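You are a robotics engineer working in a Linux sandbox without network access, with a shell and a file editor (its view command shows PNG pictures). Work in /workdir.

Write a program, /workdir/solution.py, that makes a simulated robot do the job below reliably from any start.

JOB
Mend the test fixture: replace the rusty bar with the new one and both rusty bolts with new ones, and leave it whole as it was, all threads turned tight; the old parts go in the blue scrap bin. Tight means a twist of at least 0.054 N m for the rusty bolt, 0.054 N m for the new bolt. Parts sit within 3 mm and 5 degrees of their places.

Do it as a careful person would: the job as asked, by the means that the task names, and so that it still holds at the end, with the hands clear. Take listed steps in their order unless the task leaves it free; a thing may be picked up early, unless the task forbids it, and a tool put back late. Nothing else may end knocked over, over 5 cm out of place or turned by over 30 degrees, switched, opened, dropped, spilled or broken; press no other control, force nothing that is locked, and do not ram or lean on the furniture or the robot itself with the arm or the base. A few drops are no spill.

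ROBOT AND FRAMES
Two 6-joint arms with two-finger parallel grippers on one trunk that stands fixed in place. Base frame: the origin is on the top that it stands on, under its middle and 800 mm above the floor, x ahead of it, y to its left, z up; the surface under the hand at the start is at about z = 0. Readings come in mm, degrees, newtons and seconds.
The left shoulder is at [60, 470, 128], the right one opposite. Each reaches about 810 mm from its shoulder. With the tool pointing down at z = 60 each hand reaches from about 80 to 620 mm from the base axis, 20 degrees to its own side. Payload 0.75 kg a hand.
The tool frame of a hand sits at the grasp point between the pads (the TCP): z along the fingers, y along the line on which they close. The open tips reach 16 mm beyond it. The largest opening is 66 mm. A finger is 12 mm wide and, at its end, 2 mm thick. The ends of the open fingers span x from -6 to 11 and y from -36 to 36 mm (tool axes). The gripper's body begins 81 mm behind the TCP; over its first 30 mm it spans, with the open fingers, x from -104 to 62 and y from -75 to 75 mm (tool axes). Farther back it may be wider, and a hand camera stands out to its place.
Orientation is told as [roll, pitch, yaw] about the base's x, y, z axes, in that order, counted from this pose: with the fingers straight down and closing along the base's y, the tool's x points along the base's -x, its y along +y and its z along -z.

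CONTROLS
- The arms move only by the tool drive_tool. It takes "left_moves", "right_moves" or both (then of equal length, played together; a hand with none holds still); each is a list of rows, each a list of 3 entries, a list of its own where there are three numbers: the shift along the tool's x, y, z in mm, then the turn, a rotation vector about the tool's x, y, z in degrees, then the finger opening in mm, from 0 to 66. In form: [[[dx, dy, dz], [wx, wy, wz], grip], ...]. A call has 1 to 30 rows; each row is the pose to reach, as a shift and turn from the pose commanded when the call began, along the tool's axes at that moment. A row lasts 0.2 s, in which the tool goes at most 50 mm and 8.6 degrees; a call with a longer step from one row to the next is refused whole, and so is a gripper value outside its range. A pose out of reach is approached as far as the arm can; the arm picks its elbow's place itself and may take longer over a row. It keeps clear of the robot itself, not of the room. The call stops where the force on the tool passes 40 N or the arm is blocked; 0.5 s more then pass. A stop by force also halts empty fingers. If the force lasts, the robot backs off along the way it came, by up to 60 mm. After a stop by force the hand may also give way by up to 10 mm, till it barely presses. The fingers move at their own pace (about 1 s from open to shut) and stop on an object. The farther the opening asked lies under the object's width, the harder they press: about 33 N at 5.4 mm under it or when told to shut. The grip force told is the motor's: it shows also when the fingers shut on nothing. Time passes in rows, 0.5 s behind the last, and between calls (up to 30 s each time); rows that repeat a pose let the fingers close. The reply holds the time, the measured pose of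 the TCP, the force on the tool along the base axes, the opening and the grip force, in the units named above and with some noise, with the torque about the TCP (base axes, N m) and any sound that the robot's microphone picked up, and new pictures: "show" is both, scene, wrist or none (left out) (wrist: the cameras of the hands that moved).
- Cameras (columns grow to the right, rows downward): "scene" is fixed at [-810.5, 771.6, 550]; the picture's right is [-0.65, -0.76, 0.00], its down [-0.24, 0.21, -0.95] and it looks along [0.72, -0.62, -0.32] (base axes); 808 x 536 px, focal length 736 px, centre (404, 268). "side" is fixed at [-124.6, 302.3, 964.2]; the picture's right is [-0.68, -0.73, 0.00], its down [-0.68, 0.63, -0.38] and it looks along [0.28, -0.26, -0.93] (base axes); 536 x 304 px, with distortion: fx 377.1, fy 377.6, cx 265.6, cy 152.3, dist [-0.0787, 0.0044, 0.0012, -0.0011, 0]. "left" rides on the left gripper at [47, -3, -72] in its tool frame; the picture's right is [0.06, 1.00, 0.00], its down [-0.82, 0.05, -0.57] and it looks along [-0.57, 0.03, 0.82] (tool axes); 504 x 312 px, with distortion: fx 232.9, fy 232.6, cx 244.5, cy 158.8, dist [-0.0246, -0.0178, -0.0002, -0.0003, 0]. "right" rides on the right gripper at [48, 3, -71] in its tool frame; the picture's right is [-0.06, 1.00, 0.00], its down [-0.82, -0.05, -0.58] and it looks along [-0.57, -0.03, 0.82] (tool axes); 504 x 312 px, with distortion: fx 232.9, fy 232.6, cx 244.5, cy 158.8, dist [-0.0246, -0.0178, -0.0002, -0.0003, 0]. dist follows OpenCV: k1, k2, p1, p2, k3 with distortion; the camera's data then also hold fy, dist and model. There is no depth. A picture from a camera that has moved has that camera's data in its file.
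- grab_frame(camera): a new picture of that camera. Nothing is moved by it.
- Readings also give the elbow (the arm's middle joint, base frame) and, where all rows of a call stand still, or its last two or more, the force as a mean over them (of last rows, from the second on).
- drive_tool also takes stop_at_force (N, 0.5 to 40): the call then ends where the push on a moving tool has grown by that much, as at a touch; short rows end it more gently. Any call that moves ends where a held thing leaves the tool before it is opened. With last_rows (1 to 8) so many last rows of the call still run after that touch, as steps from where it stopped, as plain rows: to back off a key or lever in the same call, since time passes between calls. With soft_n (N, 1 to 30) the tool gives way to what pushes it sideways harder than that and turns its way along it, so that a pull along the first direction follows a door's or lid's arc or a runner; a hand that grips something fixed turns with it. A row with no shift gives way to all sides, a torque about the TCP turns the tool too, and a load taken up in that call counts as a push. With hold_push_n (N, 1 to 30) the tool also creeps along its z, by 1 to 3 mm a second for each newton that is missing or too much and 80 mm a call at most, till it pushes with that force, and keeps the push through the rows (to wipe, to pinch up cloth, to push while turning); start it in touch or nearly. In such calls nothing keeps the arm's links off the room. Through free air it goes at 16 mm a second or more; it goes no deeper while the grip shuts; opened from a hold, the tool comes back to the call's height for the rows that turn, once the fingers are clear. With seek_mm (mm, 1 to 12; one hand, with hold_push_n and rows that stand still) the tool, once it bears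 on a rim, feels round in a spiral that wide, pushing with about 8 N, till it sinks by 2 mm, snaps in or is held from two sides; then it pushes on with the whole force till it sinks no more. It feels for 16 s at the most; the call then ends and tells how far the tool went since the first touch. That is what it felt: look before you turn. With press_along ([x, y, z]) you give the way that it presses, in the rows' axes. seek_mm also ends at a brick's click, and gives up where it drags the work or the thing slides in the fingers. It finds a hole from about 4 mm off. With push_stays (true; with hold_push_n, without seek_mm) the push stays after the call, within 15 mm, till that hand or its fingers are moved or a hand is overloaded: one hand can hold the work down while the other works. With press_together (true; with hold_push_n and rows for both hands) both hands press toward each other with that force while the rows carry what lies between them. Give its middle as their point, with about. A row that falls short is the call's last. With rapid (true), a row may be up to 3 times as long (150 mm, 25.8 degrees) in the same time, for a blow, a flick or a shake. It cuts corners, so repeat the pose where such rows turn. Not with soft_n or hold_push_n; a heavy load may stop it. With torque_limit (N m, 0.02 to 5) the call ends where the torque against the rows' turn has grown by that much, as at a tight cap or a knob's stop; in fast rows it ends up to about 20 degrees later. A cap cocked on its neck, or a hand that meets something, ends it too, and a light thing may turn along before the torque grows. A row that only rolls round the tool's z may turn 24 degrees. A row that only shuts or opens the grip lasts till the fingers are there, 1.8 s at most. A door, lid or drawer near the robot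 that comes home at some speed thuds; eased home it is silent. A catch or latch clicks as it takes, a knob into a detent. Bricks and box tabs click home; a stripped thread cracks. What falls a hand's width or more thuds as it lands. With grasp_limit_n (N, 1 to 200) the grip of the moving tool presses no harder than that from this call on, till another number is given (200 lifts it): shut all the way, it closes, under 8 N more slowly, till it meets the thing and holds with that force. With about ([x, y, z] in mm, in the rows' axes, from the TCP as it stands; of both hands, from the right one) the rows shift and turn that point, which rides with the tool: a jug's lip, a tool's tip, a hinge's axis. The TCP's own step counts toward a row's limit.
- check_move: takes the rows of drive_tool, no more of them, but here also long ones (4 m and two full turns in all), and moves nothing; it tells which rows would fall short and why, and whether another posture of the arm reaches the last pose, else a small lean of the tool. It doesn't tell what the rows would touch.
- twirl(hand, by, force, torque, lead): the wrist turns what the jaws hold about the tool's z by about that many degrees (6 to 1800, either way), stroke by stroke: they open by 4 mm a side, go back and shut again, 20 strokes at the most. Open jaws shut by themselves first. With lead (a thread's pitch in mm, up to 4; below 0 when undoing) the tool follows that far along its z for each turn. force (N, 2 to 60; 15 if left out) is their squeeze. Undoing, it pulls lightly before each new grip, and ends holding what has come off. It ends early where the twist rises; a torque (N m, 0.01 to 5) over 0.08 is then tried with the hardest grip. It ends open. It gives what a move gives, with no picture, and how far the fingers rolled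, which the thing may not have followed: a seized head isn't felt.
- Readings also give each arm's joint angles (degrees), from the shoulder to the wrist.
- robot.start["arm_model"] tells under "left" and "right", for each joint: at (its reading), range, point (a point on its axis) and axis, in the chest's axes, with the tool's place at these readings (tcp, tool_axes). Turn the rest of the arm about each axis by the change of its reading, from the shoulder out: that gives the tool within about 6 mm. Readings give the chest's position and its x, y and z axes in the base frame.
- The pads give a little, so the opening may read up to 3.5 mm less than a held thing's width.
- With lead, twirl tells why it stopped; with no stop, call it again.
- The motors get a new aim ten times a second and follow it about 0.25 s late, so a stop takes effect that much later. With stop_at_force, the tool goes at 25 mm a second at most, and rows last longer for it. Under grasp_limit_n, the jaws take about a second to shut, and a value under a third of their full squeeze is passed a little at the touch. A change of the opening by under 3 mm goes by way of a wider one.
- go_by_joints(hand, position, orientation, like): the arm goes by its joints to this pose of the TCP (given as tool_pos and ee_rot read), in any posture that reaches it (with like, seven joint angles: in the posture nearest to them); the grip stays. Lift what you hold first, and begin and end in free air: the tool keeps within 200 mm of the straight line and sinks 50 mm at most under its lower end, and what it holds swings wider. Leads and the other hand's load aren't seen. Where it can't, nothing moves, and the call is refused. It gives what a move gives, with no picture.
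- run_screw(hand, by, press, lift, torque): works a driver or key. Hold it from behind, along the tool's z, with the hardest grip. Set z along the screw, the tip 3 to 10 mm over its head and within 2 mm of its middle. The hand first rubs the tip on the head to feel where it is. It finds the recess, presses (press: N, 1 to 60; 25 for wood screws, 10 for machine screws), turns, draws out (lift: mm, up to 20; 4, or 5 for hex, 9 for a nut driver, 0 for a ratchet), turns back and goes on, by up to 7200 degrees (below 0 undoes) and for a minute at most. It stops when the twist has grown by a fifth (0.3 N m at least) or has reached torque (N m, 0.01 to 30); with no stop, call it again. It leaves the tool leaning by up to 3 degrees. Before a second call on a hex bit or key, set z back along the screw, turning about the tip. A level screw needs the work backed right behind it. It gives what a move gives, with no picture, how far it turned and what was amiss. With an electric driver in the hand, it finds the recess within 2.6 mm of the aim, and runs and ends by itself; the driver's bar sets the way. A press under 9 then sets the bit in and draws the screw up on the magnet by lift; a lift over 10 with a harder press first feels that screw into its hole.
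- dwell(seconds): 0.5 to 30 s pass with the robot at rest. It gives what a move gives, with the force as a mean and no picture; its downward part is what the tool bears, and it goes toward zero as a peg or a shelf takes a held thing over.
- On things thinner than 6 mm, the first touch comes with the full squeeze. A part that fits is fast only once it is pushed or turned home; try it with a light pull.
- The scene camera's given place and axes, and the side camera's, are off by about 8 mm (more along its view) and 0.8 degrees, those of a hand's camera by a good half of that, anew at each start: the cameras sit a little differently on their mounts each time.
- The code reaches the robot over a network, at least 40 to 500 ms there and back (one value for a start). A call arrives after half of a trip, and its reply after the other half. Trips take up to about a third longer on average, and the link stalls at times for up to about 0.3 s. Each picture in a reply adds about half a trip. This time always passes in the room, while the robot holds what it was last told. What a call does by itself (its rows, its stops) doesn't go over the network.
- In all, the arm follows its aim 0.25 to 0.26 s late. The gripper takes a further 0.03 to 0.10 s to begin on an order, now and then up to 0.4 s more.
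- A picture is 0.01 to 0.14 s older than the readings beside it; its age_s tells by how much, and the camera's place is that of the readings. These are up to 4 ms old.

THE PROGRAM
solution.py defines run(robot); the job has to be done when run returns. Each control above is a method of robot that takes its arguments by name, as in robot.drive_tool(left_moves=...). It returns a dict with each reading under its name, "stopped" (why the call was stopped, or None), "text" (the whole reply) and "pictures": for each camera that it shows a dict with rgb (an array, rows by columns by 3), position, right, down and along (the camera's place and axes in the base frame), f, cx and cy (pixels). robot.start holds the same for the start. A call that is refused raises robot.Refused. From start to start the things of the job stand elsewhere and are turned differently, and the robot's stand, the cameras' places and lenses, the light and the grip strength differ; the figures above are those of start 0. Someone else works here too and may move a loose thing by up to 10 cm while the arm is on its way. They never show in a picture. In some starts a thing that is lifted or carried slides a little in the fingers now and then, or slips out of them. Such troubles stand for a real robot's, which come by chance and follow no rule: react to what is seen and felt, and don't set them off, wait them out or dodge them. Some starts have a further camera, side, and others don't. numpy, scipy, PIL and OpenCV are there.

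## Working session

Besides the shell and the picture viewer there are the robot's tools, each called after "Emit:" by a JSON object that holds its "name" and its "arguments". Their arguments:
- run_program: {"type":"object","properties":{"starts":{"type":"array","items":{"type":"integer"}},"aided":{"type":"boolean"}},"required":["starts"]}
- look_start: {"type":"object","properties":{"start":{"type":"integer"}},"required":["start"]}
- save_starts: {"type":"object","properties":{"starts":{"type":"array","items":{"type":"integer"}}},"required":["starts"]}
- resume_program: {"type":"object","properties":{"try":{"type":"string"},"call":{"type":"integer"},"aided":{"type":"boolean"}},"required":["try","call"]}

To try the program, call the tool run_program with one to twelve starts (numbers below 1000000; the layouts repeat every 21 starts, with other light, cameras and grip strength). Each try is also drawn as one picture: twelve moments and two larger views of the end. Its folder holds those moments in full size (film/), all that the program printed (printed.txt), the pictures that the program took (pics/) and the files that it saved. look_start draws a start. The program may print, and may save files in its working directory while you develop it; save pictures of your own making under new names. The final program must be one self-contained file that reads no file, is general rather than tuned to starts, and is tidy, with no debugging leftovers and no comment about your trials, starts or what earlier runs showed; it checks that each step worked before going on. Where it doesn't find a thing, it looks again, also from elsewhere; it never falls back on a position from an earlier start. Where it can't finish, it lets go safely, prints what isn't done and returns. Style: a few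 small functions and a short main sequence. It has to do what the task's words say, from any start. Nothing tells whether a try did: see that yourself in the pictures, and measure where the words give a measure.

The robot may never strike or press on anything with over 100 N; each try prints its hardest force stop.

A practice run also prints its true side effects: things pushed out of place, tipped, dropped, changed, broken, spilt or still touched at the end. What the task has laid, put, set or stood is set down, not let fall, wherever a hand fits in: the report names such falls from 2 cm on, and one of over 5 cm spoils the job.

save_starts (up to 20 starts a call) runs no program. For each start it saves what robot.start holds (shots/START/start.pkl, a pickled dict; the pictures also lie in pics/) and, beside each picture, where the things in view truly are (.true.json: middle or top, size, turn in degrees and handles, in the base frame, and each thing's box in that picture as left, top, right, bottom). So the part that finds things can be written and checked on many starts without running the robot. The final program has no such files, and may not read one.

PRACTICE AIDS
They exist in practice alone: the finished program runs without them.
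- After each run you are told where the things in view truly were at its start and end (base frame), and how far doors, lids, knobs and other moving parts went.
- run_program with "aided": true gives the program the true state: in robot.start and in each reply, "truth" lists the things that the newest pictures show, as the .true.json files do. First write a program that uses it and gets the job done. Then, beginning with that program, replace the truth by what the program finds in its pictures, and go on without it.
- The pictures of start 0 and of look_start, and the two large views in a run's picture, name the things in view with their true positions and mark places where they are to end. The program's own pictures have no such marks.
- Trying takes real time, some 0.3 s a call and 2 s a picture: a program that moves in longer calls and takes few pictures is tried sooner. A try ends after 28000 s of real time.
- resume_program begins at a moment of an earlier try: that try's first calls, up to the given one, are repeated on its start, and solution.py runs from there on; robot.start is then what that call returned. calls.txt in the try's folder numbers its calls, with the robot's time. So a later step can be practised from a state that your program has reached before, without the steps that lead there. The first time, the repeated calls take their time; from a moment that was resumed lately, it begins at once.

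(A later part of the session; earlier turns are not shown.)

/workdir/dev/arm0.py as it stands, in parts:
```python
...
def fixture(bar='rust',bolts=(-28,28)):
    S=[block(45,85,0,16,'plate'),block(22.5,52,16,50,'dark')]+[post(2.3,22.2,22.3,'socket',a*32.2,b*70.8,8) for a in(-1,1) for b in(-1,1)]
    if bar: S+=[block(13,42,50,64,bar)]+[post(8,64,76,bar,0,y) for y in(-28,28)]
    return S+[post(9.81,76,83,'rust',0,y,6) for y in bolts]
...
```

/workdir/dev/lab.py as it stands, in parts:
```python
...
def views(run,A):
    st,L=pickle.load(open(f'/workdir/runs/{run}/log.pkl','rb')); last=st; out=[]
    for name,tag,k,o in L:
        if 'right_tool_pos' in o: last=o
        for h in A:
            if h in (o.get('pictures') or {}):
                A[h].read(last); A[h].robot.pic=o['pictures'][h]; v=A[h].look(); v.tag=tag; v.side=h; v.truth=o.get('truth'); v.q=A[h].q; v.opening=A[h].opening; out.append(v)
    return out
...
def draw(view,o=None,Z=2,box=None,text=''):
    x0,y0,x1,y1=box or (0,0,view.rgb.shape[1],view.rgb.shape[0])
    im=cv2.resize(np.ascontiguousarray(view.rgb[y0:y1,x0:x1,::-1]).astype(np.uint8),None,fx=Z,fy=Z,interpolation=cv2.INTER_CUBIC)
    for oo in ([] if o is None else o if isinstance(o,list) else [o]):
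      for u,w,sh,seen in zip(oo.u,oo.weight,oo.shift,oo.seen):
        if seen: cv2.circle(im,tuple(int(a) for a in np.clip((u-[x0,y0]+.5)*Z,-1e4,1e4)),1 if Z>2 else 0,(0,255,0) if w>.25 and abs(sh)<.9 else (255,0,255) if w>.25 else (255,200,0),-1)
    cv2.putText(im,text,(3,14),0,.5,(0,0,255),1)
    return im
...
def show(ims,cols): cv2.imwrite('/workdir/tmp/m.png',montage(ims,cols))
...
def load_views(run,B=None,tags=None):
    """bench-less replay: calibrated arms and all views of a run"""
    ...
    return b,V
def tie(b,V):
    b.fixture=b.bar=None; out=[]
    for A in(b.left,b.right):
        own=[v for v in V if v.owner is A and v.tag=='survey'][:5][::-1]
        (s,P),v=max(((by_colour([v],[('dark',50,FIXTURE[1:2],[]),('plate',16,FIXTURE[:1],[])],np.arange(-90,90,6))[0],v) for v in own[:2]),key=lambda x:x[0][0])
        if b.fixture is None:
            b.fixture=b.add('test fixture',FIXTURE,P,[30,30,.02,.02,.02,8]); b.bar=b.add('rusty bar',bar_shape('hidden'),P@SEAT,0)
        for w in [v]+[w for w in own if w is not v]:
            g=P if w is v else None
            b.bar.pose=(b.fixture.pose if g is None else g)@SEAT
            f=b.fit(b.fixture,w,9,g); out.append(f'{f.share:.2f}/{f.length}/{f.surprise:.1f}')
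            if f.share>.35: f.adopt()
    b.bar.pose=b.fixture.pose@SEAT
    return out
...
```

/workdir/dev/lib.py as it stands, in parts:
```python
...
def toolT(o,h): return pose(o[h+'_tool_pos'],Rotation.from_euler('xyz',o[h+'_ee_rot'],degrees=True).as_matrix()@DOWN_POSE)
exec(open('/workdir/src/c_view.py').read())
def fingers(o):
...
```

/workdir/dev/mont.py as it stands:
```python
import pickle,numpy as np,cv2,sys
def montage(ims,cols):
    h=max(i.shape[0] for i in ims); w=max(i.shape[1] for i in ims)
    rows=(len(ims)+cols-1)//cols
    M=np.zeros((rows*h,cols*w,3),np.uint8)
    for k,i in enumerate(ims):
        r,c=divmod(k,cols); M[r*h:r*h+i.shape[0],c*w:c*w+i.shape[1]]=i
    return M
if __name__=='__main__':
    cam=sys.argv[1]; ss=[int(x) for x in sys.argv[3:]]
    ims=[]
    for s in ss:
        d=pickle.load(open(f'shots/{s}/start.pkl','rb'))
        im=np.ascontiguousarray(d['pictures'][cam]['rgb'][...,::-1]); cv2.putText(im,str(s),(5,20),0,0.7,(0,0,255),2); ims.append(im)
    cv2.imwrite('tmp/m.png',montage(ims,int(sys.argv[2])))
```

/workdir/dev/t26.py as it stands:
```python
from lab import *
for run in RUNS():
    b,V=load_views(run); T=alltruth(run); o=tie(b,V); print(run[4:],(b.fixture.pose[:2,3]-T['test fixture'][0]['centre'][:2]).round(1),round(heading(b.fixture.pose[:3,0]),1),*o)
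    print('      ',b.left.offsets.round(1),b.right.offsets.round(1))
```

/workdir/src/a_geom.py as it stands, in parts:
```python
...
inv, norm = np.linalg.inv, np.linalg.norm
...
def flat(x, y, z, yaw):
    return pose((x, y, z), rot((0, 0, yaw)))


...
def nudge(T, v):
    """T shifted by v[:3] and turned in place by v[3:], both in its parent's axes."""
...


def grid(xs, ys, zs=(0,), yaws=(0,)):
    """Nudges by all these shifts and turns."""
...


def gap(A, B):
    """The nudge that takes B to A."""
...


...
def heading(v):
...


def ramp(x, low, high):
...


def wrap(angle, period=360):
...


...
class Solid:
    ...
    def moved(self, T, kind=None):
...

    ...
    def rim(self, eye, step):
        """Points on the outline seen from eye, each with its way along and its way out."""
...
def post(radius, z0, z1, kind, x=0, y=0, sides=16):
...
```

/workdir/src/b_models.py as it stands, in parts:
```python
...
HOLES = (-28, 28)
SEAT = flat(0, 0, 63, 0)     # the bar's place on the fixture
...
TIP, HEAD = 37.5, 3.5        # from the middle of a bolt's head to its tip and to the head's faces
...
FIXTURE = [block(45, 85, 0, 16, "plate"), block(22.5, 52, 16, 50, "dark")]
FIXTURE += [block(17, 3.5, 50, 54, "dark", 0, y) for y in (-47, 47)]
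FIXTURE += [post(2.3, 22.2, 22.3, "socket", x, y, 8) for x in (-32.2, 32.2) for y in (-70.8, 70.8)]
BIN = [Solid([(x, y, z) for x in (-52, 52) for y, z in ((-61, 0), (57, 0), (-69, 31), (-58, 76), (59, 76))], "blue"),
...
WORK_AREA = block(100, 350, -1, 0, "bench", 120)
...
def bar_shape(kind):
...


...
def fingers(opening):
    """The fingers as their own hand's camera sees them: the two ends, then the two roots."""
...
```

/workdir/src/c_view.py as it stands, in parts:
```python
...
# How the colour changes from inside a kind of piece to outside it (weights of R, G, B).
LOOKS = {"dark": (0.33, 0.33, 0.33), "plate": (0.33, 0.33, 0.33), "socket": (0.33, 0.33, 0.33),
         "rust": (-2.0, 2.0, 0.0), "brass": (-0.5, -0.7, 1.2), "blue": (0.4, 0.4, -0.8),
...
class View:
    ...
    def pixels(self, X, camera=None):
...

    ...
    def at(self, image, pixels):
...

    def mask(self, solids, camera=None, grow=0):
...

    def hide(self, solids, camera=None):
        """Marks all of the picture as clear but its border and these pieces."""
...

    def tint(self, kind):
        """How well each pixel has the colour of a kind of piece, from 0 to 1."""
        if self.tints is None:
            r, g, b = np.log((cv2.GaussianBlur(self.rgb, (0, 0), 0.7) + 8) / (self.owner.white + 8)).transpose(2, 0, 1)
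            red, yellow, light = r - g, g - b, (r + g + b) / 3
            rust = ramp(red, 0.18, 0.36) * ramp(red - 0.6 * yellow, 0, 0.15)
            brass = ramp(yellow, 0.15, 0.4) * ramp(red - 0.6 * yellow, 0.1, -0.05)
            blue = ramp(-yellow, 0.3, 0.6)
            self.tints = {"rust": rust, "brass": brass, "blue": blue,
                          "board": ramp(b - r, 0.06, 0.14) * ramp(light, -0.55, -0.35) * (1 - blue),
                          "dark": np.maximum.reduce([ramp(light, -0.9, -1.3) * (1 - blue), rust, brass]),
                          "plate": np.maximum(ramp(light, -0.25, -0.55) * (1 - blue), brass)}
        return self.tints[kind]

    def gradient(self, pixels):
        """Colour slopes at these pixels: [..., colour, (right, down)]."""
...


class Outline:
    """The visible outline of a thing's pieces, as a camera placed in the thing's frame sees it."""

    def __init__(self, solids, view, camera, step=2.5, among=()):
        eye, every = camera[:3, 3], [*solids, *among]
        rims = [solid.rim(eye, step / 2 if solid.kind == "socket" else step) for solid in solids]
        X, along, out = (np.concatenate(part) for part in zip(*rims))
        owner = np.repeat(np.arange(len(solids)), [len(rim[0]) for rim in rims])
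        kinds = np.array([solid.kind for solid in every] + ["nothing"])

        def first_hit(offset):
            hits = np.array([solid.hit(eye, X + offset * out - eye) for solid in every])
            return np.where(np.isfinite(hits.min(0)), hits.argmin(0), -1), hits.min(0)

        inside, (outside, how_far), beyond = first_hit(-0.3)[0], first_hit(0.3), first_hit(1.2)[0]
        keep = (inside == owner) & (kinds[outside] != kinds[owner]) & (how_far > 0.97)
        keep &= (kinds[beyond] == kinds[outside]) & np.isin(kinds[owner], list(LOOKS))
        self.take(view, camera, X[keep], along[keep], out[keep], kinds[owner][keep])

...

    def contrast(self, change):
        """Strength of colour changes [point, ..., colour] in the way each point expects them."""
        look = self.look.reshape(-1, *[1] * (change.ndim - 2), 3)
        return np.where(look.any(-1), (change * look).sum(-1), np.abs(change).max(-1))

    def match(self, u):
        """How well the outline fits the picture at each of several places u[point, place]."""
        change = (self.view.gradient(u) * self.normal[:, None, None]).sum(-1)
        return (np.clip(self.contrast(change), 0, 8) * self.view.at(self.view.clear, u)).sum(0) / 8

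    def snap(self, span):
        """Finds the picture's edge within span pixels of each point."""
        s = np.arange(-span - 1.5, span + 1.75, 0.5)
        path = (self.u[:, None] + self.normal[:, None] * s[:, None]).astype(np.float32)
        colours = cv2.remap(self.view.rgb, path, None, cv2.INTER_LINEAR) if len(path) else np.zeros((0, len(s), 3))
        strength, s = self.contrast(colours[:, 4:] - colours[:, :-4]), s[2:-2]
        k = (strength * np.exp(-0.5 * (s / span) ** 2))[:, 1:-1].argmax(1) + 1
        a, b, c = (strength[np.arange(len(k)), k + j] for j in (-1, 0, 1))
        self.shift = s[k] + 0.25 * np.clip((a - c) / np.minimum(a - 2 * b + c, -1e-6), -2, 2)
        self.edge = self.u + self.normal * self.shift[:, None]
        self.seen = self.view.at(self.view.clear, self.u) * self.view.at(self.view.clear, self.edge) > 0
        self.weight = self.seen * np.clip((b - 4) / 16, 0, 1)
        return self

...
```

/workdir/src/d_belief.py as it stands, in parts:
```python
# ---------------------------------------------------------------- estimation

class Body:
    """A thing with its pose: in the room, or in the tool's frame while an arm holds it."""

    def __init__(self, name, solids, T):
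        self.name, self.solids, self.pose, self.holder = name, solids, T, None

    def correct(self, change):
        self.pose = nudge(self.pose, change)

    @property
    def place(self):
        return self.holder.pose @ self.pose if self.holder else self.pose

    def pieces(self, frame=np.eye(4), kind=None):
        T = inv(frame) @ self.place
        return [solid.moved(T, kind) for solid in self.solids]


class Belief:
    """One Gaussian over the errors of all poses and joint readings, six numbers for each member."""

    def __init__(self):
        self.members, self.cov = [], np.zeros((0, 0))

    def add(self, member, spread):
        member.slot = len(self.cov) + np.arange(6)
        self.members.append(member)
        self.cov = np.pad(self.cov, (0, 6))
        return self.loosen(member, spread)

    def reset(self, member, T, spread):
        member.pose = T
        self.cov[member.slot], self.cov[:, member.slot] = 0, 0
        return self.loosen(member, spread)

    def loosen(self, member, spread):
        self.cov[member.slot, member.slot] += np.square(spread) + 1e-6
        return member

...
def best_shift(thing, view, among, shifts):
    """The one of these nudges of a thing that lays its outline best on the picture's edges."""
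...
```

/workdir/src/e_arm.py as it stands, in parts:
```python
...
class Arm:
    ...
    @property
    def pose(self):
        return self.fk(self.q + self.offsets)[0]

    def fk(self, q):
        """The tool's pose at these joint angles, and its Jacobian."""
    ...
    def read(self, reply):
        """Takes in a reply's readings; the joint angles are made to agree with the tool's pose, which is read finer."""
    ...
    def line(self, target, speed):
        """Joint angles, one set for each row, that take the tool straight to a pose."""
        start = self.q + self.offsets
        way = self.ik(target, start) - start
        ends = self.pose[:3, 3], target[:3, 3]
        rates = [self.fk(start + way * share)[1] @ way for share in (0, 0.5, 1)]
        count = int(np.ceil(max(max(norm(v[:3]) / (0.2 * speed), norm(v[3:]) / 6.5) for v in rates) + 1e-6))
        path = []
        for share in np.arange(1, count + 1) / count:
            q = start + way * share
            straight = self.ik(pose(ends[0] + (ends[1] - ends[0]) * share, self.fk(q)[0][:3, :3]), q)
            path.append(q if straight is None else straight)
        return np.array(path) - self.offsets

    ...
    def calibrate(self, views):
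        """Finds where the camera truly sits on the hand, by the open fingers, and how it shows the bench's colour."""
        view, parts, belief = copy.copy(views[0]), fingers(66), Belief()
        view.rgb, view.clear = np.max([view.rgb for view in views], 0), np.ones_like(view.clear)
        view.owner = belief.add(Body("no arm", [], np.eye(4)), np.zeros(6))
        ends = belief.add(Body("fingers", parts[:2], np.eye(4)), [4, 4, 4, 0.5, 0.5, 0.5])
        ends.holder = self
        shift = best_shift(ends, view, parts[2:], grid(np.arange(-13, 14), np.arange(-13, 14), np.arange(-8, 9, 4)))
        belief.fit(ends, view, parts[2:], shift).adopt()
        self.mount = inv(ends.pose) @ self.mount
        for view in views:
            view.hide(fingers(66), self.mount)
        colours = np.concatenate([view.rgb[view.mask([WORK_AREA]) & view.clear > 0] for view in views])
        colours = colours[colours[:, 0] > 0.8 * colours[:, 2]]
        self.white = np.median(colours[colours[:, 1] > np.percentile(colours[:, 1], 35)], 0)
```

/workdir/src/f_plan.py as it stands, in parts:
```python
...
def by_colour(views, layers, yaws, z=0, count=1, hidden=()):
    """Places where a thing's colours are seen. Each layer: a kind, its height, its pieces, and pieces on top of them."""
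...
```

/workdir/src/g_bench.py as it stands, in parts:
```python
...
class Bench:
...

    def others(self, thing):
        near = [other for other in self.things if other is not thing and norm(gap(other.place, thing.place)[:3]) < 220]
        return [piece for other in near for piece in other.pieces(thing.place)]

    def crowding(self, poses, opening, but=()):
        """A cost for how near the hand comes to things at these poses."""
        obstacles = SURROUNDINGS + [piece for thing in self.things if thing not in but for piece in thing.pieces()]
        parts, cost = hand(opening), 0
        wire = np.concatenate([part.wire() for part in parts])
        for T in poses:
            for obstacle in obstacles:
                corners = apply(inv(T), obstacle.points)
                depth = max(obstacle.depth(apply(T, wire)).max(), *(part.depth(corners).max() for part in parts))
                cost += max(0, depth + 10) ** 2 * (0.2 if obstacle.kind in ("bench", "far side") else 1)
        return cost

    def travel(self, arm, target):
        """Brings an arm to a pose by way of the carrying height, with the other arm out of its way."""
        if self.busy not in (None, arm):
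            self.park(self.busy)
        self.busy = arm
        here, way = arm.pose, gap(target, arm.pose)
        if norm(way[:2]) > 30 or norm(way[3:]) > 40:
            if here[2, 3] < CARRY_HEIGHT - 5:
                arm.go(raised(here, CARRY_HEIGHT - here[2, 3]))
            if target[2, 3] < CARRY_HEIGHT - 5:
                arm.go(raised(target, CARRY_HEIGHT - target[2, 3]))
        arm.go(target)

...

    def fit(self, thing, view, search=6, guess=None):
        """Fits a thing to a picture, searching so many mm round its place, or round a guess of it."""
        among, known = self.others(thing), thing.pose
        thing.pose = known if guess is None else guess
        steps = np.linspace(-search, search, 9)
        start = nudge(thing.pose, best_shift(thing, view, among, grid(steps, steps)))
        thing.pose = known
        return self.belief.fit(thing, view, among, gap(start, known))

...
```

View /workdir/tmp/m.png

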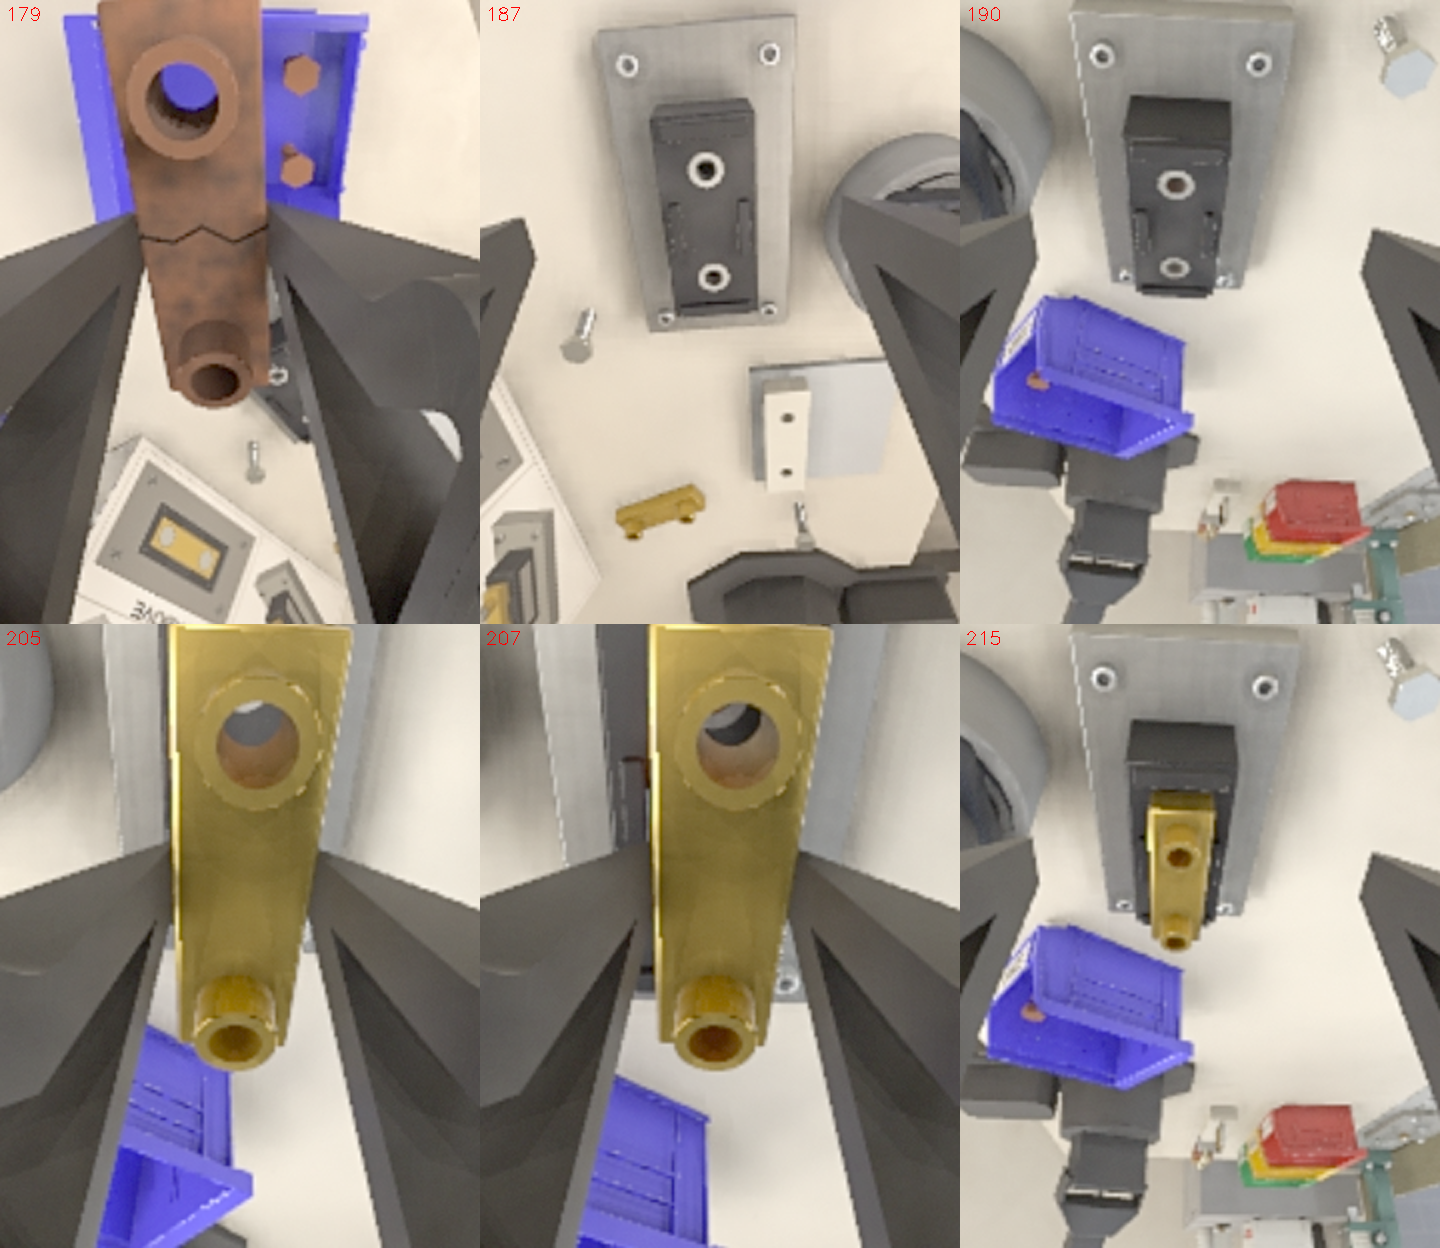

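```bash
cd /workdir && python - <<'E'
import re
def sub(f,a,b,n=1):
    s=open(f).read(); assert a in s,(f,a); open(f,'w').write(s.replace(a,b) if n==0 else s.replace(a,b,n))
sub('src/b_models.py','''FIXTURE += [post(2.3''','''FIXTURE += [post(8, 50, 50.1, "insert", 0, y) for y in HOLES]
FIXTURE += [post(2.3''')
sub('src/c_view.py','''LOOKS = {"dark": (0.33, 0.33, 0.33), "plate": (0.33, 0.33, 0.33), "socket": (0.33, 0.33, 0.33),''','''LOOKS = {"dark": (0.33, 0.33, 0.33), "socket": (0.33, 0.33, 0.33), "insert": (-0.33, -0.33, -0.33),''')
sub('src/c_view.py','''"dark": np.maximum.reduce([ramp(light, -0.9, -1.3) * (1 - blue), rust, brass]),
                          "plate": np.maximum(ramp(light, -0.25, -0.55) * (1 - blue), brass)}
        return self.tints[kind]''','''"dark": np.maximum.reduce([ramp(light, -0.9, -1.3) * (1 - blue), rust, brass])}
        return self.tints.get(kind, self.clear)''')
sub('src/c_view.py','''    def contrast(self, change):
        """Strength of colour changes [point, ..., colour] in the way each point expects them."""
        look = self.look.reshape(-1, *[1] * (change.ndim - 2), 3)
        return np.where(look.any(-1), (change * look).sum(-1), np.abs(change).max(-1))
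''','''    def contrast(self, change, u):
        """How much the colour changes [point, place, colour] at the pixels u look like each point's edge."""
        look, inside = self.look[:, None], u - 2 * self.normal[:, None]
        strength = np.where(look.any(-1), (change * look).sum(-1), np.abs(change).max(-1))
        for kind in set(self.kinds):
            strength[self.kinds == kind] *= 0.3 + 0.7 * self.view.at(self.view.tint(kind), inside[self.kinds == kind])
        return strength
''')
sub('src/c_view.py','self.contrast(change), 0, 8)','self.contrast(change, u), 0, 8)')
sub('src/c_view.py','''        strength, s = self.contrast(colours[:, 4:] - colours[:, :-4]), s[2:-2]
''','''        strength, s = self.contrast(colours[:, 4:] - colours[:, :-4], path[:, 2:-2]), s[2:-2]
''')
E
cat src/c_view.py | sed -n 100,140p
```

```text
        keep &= (kinds[beyond] == kinds[outside]) & np.isin(kinds[owner], list(LOOKS))
        self.take(view, camera, X[keep], along[keep], out[keep], kinds[owner][keep])

    def take(self, view, camera, X, along, out, kinds):
        self.view, self.X, self.kinds, self.u = view, X, kinds, view.pixels(X, camera)
        across = unit(view.pixels(X + 0.1 * along, camera) - self.u + 1e-9)[:, ::-1] * (1, -1)
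        self.normal = across * np.sign(((view.pixels(X + 0.1 * out, camera) - self.u) * across).sum(1))[:, None]
        self.look = np.array([LOOKS[kind] for kind in kinds]).reshape(-1, 3)

    def contrast(self, change, u):
        """How much the colour changes [point, place, colour] at the pixels u look like each point's edge."""
        look, inside = self.look[:, None], u - 2 * self.normal[:, None]
        strength = np.where(look.any(-1), (change * look).sum(-1), np.abs(change).max(-1))
        for kind in set(self.kinds):
            strength[self.kinds == kind] *= 0.3 + 0.7 * self.view.at(self.view.tint(kind), inside[self.kinds == kind])
        return strength

    def match(self, u):
        """How well the outline fits the picture at each of several places u[point, place]."""
        change = (self.view.gradient(u) * self.normal[:, None, None]).sum(-1)
        return (np.clip(self.contrast(change, u), 0, 8) * self.view.at(self.view.clear, u)).sum(0) / 8

    def snap(self, span):
        """Finds the picture's edge within span pixels of each point."""
        s = np.arange(-span - 1.5, span + 1.75, 0.5)
        path = (self.u[:, None] + self.normal[:, None] * s[:, None]).astype(np.float32)
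        colours = cv2.remap(self.view.rgb, path, None, cv2.INTER_LINEAR) if len(path) else np.zeros((0, len(s), 3))
        strength, s = self.contrast(colours[:, 4:] - colours[:, :-4], path[:, 2:-2]), s[2:-2]
        k = (strength * np.exp(-0.5 * (s / span) ** 2))[:, 1:-1].argmax(1) + 1
        a, b, c = (strength[np.arange(len(k)), k + j] for j in (-1, 0, 1))
        self.shift = s[k] + 0.25 * np.clip((a - c) / np.minimum(a - 2 * b + c, -1e-6), -2, 2)
        self.edge = self.u + self.normal * self.shift[:, None]
        self.seen = self.view.at(self.view.clear, self.u) * self.view.at(self.view.clear, self.edge) > 0
        self.weight = self.seen * np.clip((b - 4) / 16, 0, 1)
        return self

    def misfit(self, camera):
        return ((self.view.pixels(self.X, camera) - self.edge) * self.normal).sum(1) * self.weight
```

```bash
cd /workdir && python - <<'E'
s=open('src/c_view.py').read()
i=s.index('    def contrast(self, change, u):'); j=s.index('    def misfit(self, camera):')
s=s[:i]+'''    def contrast(self, change):
        """Strength of colour changes [point, place, colour] in the way each point expects them."""
        return np.where(self.look.any(-1)[:, None], (change * self.look[:, None]).sum(-1), np.abs(change).max(-1))

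    def belongs(self, u):
        """How well the colour just inside the pixels u[point, place] suits each point's piece."""
        inside, tints = u - 2 * self.normal[:, None], np.zeros(u.shape[:2])
        for kind in set(self.kinds):
            tints[self.kinds == kind] = self.view.at(self.view.tint(kind), inside[self.kinds == kind])
        return 0.3 + 0.7 * tints

    def match(self, u):
        """How well the outline fits the picture at each of several places u[point, place]."""
        change = (self.view.gradient(u) * self.normal[:, None, None]).sum(-1)
        return (np.clip(self.contrast(change) / 8, 0, 1) * self.belongs(u) * self.view.at(self.view.clear, u)).sum(0)

    def snap(self, span):
        """Finds the picture's edge within span pixels of each point."""
        s = np.arange(-span - 1.5, span + 1.75, 0.5)
        path = (self.u[:, None] + self.normal[:, None] * s[:, None]).astype(np.float32)
        colours = cv2.remap(self.view.rgb, path, None, cv2.INTER_LINEAR) if len(path) else np.zeros((0, len(s), 3))
        strength, s = self.contrast(colours[:, 4:] - colours[:, :-4]), s[3:-3]
        before, peak, after = strength[:, :-2], strength[:, 1:-1], strength[:, 2:]
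        merit = peak * (peak >= np.maximum(before, after)) * self.belongs(path[:, 3:-3])
        best = np.arange(len(path)), (merit * np.exp(-0.5 * (s / span) ** 2)).argmax(1)
        between = np.clip((before - after) / np.minimum(before - 2 * peak + after, -1e-6), -1, 1)
        self.shift = (s + 0.25 * between)[best]
        self.edge = self.u + self.normal * self.shift[:, None]
        self.seen = self.view.at(self.view.clear, self.u) * self.view.at(self.view.clear, self.edge) > 0
        self.weight = self.seen * ramp(merit[best], 4, 20)
        return self

'''+s[j:]
open('src/c_view.py','w').write(s)

open('src/d_belief.py','w').write('''# ---------------------------------------------------------------- estimation

class Body:
    """A thing with its pose: in the room, or in the frame of the arm or the other thing that carries it."""

    def __init__(self, name, solids, T):
        self.name, self.solids, self.pose, self.carrier = name, solids, T, None

    def correct(self, change):
        self.pose = nudge(self.pose, change)

    @property
    def place(self):
        return self.carrier.place @ self.pose if self.carrier else self.pose

    def pieces(self, frame=np.eye(4)):
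        T = inv(frame) @ self.place
        return [solid.moved(T) for solid in self.solids]

    def camera(self, view, shift=np.zeros(6), change=np.zeros(6)):
        """A picture's camera in this thing's frame, were the thing nudged by shift and the arm's joints by change."""
        if self.carrier is view.owner:
            eye = view.owner.mount
        else:
            eye = inv(self.carrier.place) @ view.camera if self.carrier else view.place(change)
        return inv(nudge(self.pose, shift)) @ eye


class Belief:
    """One Gaussian over the errors of all poses and joint readings, six numbers for each member."""

    def __init__(self):
        self.members, self.cov = [], np.zeros((0, 0))

    def add(self, member, spread):
        member.slot = len(self.cov) + np.arange(6)
        self.members.append(member)
        self.cov = np.pad(self.cov, (0, 6))
        return self.loosen(member, spread)

    def reset(self, member, T, spread, carrier=None):
        member.pose, member.carrier = T, carrier
        self.cov[member.slot], self.cov[:, member.slot] = 0, 0
        return self.loosen(member, spread)

    def loosen(self, member, spread):
        self.cov[member.slot, member.slot] += np.square(spread) + 1e-6
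        return member

    def fit(self, thing, view, solids, among, shifts):
        """Lays the outline of a thing's pieces on a picture's edges, beginning with the best of these nudges of it.

        Gives the share of the outline that fits, its length in points, and a function that adopts the result."""
        outline = Outline(solids, view, thing.camera(view, shifts.mean(0)), among)
        places = np.stack([view.pixels(outline.X, thing.camera(view, shift)) for shift in shifts], 1)
        shift = shifts[(outline.match(places) * (1 - 0.004 * norm(shifts - shifts.mean(0), axis=1))).argmax()]
        slots = np.r_[thing.slot, view.owner.slot]
        root = np.linalg.cholesky(self.cov[np.ix_(slots, slots)])
        z = np.linalg.solve(root, np.r_[shift, np.zeros(6)])

        def camera(z):
            return thing.camera(view, *np.split(root @ z, 2))

        for span in (5, 3, 2, 2):
            outline = Outline(solids, view, camera(z), among).snap(span)
            trust = min(1.0, 60 / max(1, outline.weight.sum())) / (0.2 * span) ** 2
            for _ in range(3):
                misfit = outline.misfit(camera(z))
                J = np.array([outline.misfit(camera(z + 0.01 * e)) - misfit for e in np.eye(12)]) / 0.01
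                weighted = J * trust / (1 + (misfit * 4 / span) ** 2)
                information = weighted @ J.T + np.eye(12)
                z = z - np.linalg.solve(information, weighted @ misfit + z)

        def adopt():
            gain = self.cov[:, slots] @ inv(root).T
            self.cov -= gain @ (np.eye(12) - inv(information)) @ gain.T
            for member in self.members:
                member.correct(gain[member.slot] @ z)

        good = (outline.weight > 0.25) & (abs(outline.misfit(camera(z))) < 0.9 * outline.weight)
        return SimpleNamespace(share=good.sum() / max(1, outline.seen.sum()), length=outline.seen.sum(), adopt=adopt,
                               pose=nudge(thing.pose, root[:6] @ z), surprise=norm(z))
''')
def sub(f,a,b,n=1):
    s=open(f).read(); assert a in s,(f,a); open(f,'w').write(s.replace(a,b) if n==0 else s.replace(a,b,n))
sub('src/c_view.py','def __init__(self, solids, view, camera, step=2.5, among=()):','def __init__(self, solids, view, camera, among=()):')
sub('src/c_view.py','solid.rim(eye, step / 2 if solid.kind == "socket" else step)','solid.rim(eye, 1.25 if solid.kind == "socket" else 2.5)')
sub('src/e_arm.py','''        view.owner = belief.add(Body("no arm", [], np.eye(4)), np.zeros(6))
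        ends = belief.add(Body("fingers", parts[:2], np.eye(4)), [4, 4, 4, 0.5, 0.5, 0.5])
        ends.holder = self
        shift = best_shift(ends, view, parts[2:], grid(np.arange(-13, 14), np.arange(-13, 14), np.arange(-8, 9, 4)))
        belief.fit(ends, view, parts[2:], shift).adopt()
        self.mount = inv(ends.pose) @ self.mount
        for view in views:
            view.hide(fingers(66), self.mount)
        colours = np.concatenate([view.rgb[view.mask([WORK_AREA]) & view.clear > 0] for view in views])
        colours = colours[colours[:, 0] > 0.8 * colours[:, 2]]
        self.white = np.median(colours[colours[:, 1] > np.percentile(colours[:, 1], 35)], 0)
''','''        ends = self.belief.add(Body("fingers", parts[:2], np.eye(4)), [4, 4, 4, 0.5, 0.5, 0.5])
        ends.carrier = self
        shifts = grid(np.arange(-13, 14), np.arange(-13, 14), np.arange(-8, 9, 4))
        self.mount = inv(self.belief.fit(ends, view, parts[:2], parts[2:], shifts).pose) @ self.mount
        for view in views:
            view.hide(fingers(66), self.mount)
''')
sub('src/e_arm.py','''        view, parts, belief = copy.copy(views[0]), fingers(66), Belief()
''','''        colours = np.concatenate([view.rgb[view.mask([WORK_AREA]) & view.clear > 0] for view in views])
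        colours = colours[colours[:, 0] > 0.8 * colours[:, 2]]
        self.white = np.median(colours[colours[:, 1] > np.percentile(colours[:, 1], 35)], 0)
        view, parts = copy.copy(views[0]), fingers(66)
''')
s=open('src/e_arm.py').read()
s=s.replace('''    def pose(self):
        return self.fk(self.q + self.offsets)[0]''','''    def place(self):
        return self.fk(self.q + self.offsets)[0]''').replace('self.pose[','self.place[')
open('src/e_arm.py','w').write(s)
s=open('src/g_bench.py').read()
s=s.replace('arm.pose','arm.place')
i=s.index('    def fit(self'); 
s=s[:i]+'''    def fit(self, thing, view, search=6, guess=None, turns=(0,)):
        """Fits a thing to a picture, searching so many mm round its place, or round a guess of it."""
        own = [thing] + [other for other in self.things if other.carrier is thing and "bar" in other.name]
        near = [other for other in self.things if other not in own and norm(gap(other.place, thing.place)[:3]) < 220]
        solids, among = ([piece for other in group for piece in other.pieces(thing.place)] for group in (own, near))
        steps = np.linspace(-search, search, 9 if search < 8 else 15)
        shifts = grid(steps, steps, yaws=turns) + (0 if guess is None else gap(guess, thing.pose))
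        return self.belief.fit(thing, view, solids, among, shifts)

    def measure(self, thing, view, spread=0, search=6, guess=None):
        """Corrects a thing's pose from a picture. False if it isn't seen near where it was thought to be."""
        self.belief.loosen(thing, spread)
        fit = self.fit(thing, view, search, guess)
        if fit.share > 0.35 and fit.length > 10:
            fit.adopt()
            return True
        return False
'''
i=s.index('    def others(self'); j=s.index('    def crowding')
s=s[:i]+s[j:]
open('src/g_bench.py','w').write(s)
s=open('src/h_job.py').read().replace('arm.pose','arm.place').replace('.holder','.carrier'); open('src/h_job.py','w').write(s)

s=open('dev/lab.py').read()
i=s.index('def tie(b,V)')
s=s[:i]+'''FIXLAY=[('dark',50,FIXTURE[1:2],[]),('rust',70,bar_shape('rust')[:1],[])]
def tie(b,V):
    b.fixture=b.bar=None; out=[]
    for A in(b.left,b.right):
        own=[v for v in V if v.owner is A and v.tag=='survey'][:5][::-1]
        (s,P),v=max(((by_colour([v],FIXLAY,np.arange(-90,90,6))[0],v) for v in own[:2]),key=lambda x:x[0][0]); out.append(f'[{s:.2f}]')
        if b.fixture is None:
            b.fixture=b.add('test fixture',FIXTURE,P,[30,30,.02,.02,.02,8]); b.bar=b.add('rusty bar',bar_shape('rust'),SEAT,0); b.bar.carrier=b.fixture
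            for h in HOLES: b.add('rusty bolt',[post(9.3,-HEAD,HEAD,'rust')],flat(0,h,79.5,0),0).carrier=b.fixture
        for w in [v]+[w for w in own if w is not v]:
            g=P if w is v else None
            if g is not None: g=flat(*P[:3,3],heading(b.fixture.pose[:3,0])+wrap(heading(P[:3,0])-heading(b.fixture.pose[:3,0]),180))
            f=b.fit(b.fixture,w,12 if w is v else 6,g,(-6,-3,0,3,6) if w is v else (0,)); out.append(f'{f.share:.2f}/{f.length}/{f.surprise:.1f}')
            if f.share>.35: f.adopt()
    return out
def parts(b,thing):
    own=[thing]+[o for o in b.things if o.carrier is thing and 'bar' in o.name]
    near=[o for o in b.things if o not in own and norm(gap(o.place,thing.place)[:3])<220]
    return [[p for o in g for p in o.pieces(thing.place)] for g in(own,near)]
def crop(b,v,thing,Z=4,R=(50,75),text='',centre=(0,0,30)):
    cam=thing.camera(v); solids,among=parts(b,thing)
    c=v.pixels(np.array([centre],float),cam)[0].round().astype(int); x0=int(np.clip(c[0]-R[0],0,504-2*R[0])); y0=int(np.clip(c[1]-R[1],0,312-2*R[1]))
    return draw(v,Outline(solids,v,cam,among).snap(2),Z,(x0,y0,x0+2*R[0],y0+2*R[1]),text)
'''
open('dev/lab.py','w').write(s)
E
cd dev; time python t26.py
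```

```text
start1 [-1.5  2.2] 0.1 [0.82] 0.95/237/1.9 0.88/226/1.4 0.87/220/0.9 0.83/207/1.6 0.72/194/2.4 [0.76] 0.92/218/1.2 0.88/200/2.5 0.89/188/1.3 0.80/186/1.2 0.74/176/0.6
       [ 0.6 -0.1  0.5 -2.6  0.6  2.7] [-0.4 -0.8  1.3 -0.  -0.3  1.8]
start2 [5.1 0.1] 0.2 [0.72] 0.88/226/1.0 0.86/215/1.1 0.80/201/0.6 0.67/192/1.4 0.72/183/1.3 [0.83] 0.93/215/1.1 0.98/169/1.1 0.85/200/3.2 0.84/196/0.9 0.74/186/2.6
       [-0.1 -0.8  0.3 -0.6 -0.5  0.2] [-0.1 -0.1  0.1  0.4 -0.8 -2.9]
start3 [-0.3 -1.6] 0.1 [0.72] 0.85/225/0.4 0.80/216/1.2 0.75/204/1.5 0.73/193/2.3 0.67/184/1.8 [0.81] 0.88/217/2.1 0.95/177/1.4 0.77/201/2.2 0.75/198/1.0 0.68/188/2.1
       [ 0.  -0.7  0.9 -0.  -0.2  2. ] [-0.4 -1.   0.4  2.   0.5 -2.8]
start4 [0.2 1. ] 0.4 [0.72] 0.85/225/0.7 0.81/215/1.2 0.79/203/1.2 0.76/192/1.4 0.70/183/1.7 [0.83] 0.95/218/2.6 0.89/170/1.6 0.89/200/1.5 0.83/196/0.9 0.82/186/1.8
       [-0.5 -0.8  0.6  0.9  0.4  1.8] [-0.6 -1.2  0.8  3.6 -1.2  0.2]
start5 [-1.5 -0.6] -0.2 [0.78] 0.88/240/2.0 0.79/224/1.7 0.78/209/1.3 0.77/199/1.4 0.76/188/0.8 [0.82] 0.95/217/2.4 0.91/209/2.8 0.86/196/2.7 0.84/186/1.6 0.82/180/1.7
       [-0.8 -0.8  0.4  2.9  0.4 -1.6] [-0.8 -1.1  0.6  2.3  0.6  0.2]
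start6 [-0.7  2.9] -0.2 [0.87] 0.95/236/2.0 0.89/241/1.1 0.82/222/1.7 0.82/210/2.0 0.76/201/1.2 [0.75] 0.90/209/1.5 0.83/201/2.4 0.81/192/1.2 0.64/187/1.1 0.60/178/3.0
       [ 1.2 -0.6  0.6 -3.4 -0.  -0.5] [-0.  -0.6  0.7 -0.5 -0.2  2. ]
start7 [ 0.8 -2.1] -0.5 [0.88] 0.93/237/0.9 0.89/226/1.5 0.83/220/1.9 0.77/205/2.0 0.71/194/0.8 [0.76] 0.92/217/2.2 0.78/201/1.1 0.81/189/1.6 0.75/183/1.3 0.72/177/2.1
       [ 0.  -0.7  0.6  0.9 -0.7  0.2] [ 0.1 -0.2  0.6 -1.4  0.2 -4.6]
start8 [ 1.3 -1.9] 0.2 [0.72] 0.88/226/1.2 0.86/215/0.9 0.75/204/1.8 0.78/193/0.6 0.77/185/2.4 [0.83] 0.92/226/1.7 0.96/187/1.9 0.87/206/5.4 0.87/196/2.4 0.80/187/1.6
       [-0.2 -0.5  0.6 -1.6  0.9  1.5] [-0.3 -0.9  0.5  1.9 -0.8  0.9]
start9 [-1.6  4.6] -0.3 [0.84] 0.78/237/2.1 0.69/242/4.8 0.71/227/4.9 0.73/213/2.9 0.72/203/3.9 [0.77] 0.85/218/4.0 0.79/203/1.9 0.81/192/1.7 0.70/186/2.3 0.65/176/2.7
       [ 2.1  1.5 -2.5 -2.3  0.2 -1.2] [-1.8 -1.   0.2  6.4  0.8 -1.9]
start10 [-2.2  1.9] -0.7 [0.76] 0.93/228/1.3 0.87/218/1.5 0.84/206/2.3 0.79/194/1.4 0.78/185/0.8 [0.78] 0.95/215/3.6 0.92/224/2.0 0.85/207/1.8 0.81/197/2.3 0.81/188/3.0
       [ 1.1 -0.8  0.7 -1.5 -1.6 -1.8] [-1.8 -1.3  0.5  3.2  2.3 -0.2]
start11 [1.1 1. ] 0.3 [0.71] 0.85/226/1.6 0.83/216/2.3 0.73/204/2.6 0.71/194/1.5 0.67/184/2.0 [0.83] 0.90/226/1.7 0.89/189/2.5 0.90/206/1.9 0.85/196/1.1 0.81/187/1.4
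       [ 0.2 -0.4  0.5 -2.4  0.6  5.1] [-0.4 -0.8  0.9  1.4 -0.9  1.2]
start12 [5.  5.4] 0.2 [0.67] 0.68/219/1.1 0.65/209/2.0 0.66/197/1.6 0.64/191/2.0 0.67/176/2.7 [0.87] 0.89/204/2.0 0.70/107/4.4 0.88/219/1.5 0.83/199/2.5 0.73/192/5.8
       [-0.7 -0.3 -0.3 -0.2  2.1 -1.4] [ 0.3  0.3  0.  -1.8 -1.  -0.9]
start13 [-1.2  0.3] -0.2 [0.86] 0.93/236/1.1 0.89/229/1.7 0.85/220/3.0 0.84/211/1.2 0.81/197/1.0 [0.78] 0.90/219/2.3 0.83/203/1.2 0.83/193/1.8 0.64/186/0.7 0.48/176/0.7
       [ 0.5 -0.7  1.  -1.3 -0.6 -0.4] [-0.8 -0.7  0.4  2.1  1.1  0.6]
real	1m28.573s
user	1m28.120s
sys	0m0.604s
```

```bash
cd /workdir/dev && cat > t27.py <<'E'
from lab import *
ims=[]
for run,ii in [('015_start9',(4,3,9,8)),('015_start12',(4,9,8)),('015_start8',(7,))]:
    b,V=load_views(run); tie(b,V)
    for i in ii: ims.append(crop(b,V[i],b.fixture,text=f'{run} {i}',R=(48,70)))
show(ims,4)
E
python t27.py && echo ok
```

```text
ok
```

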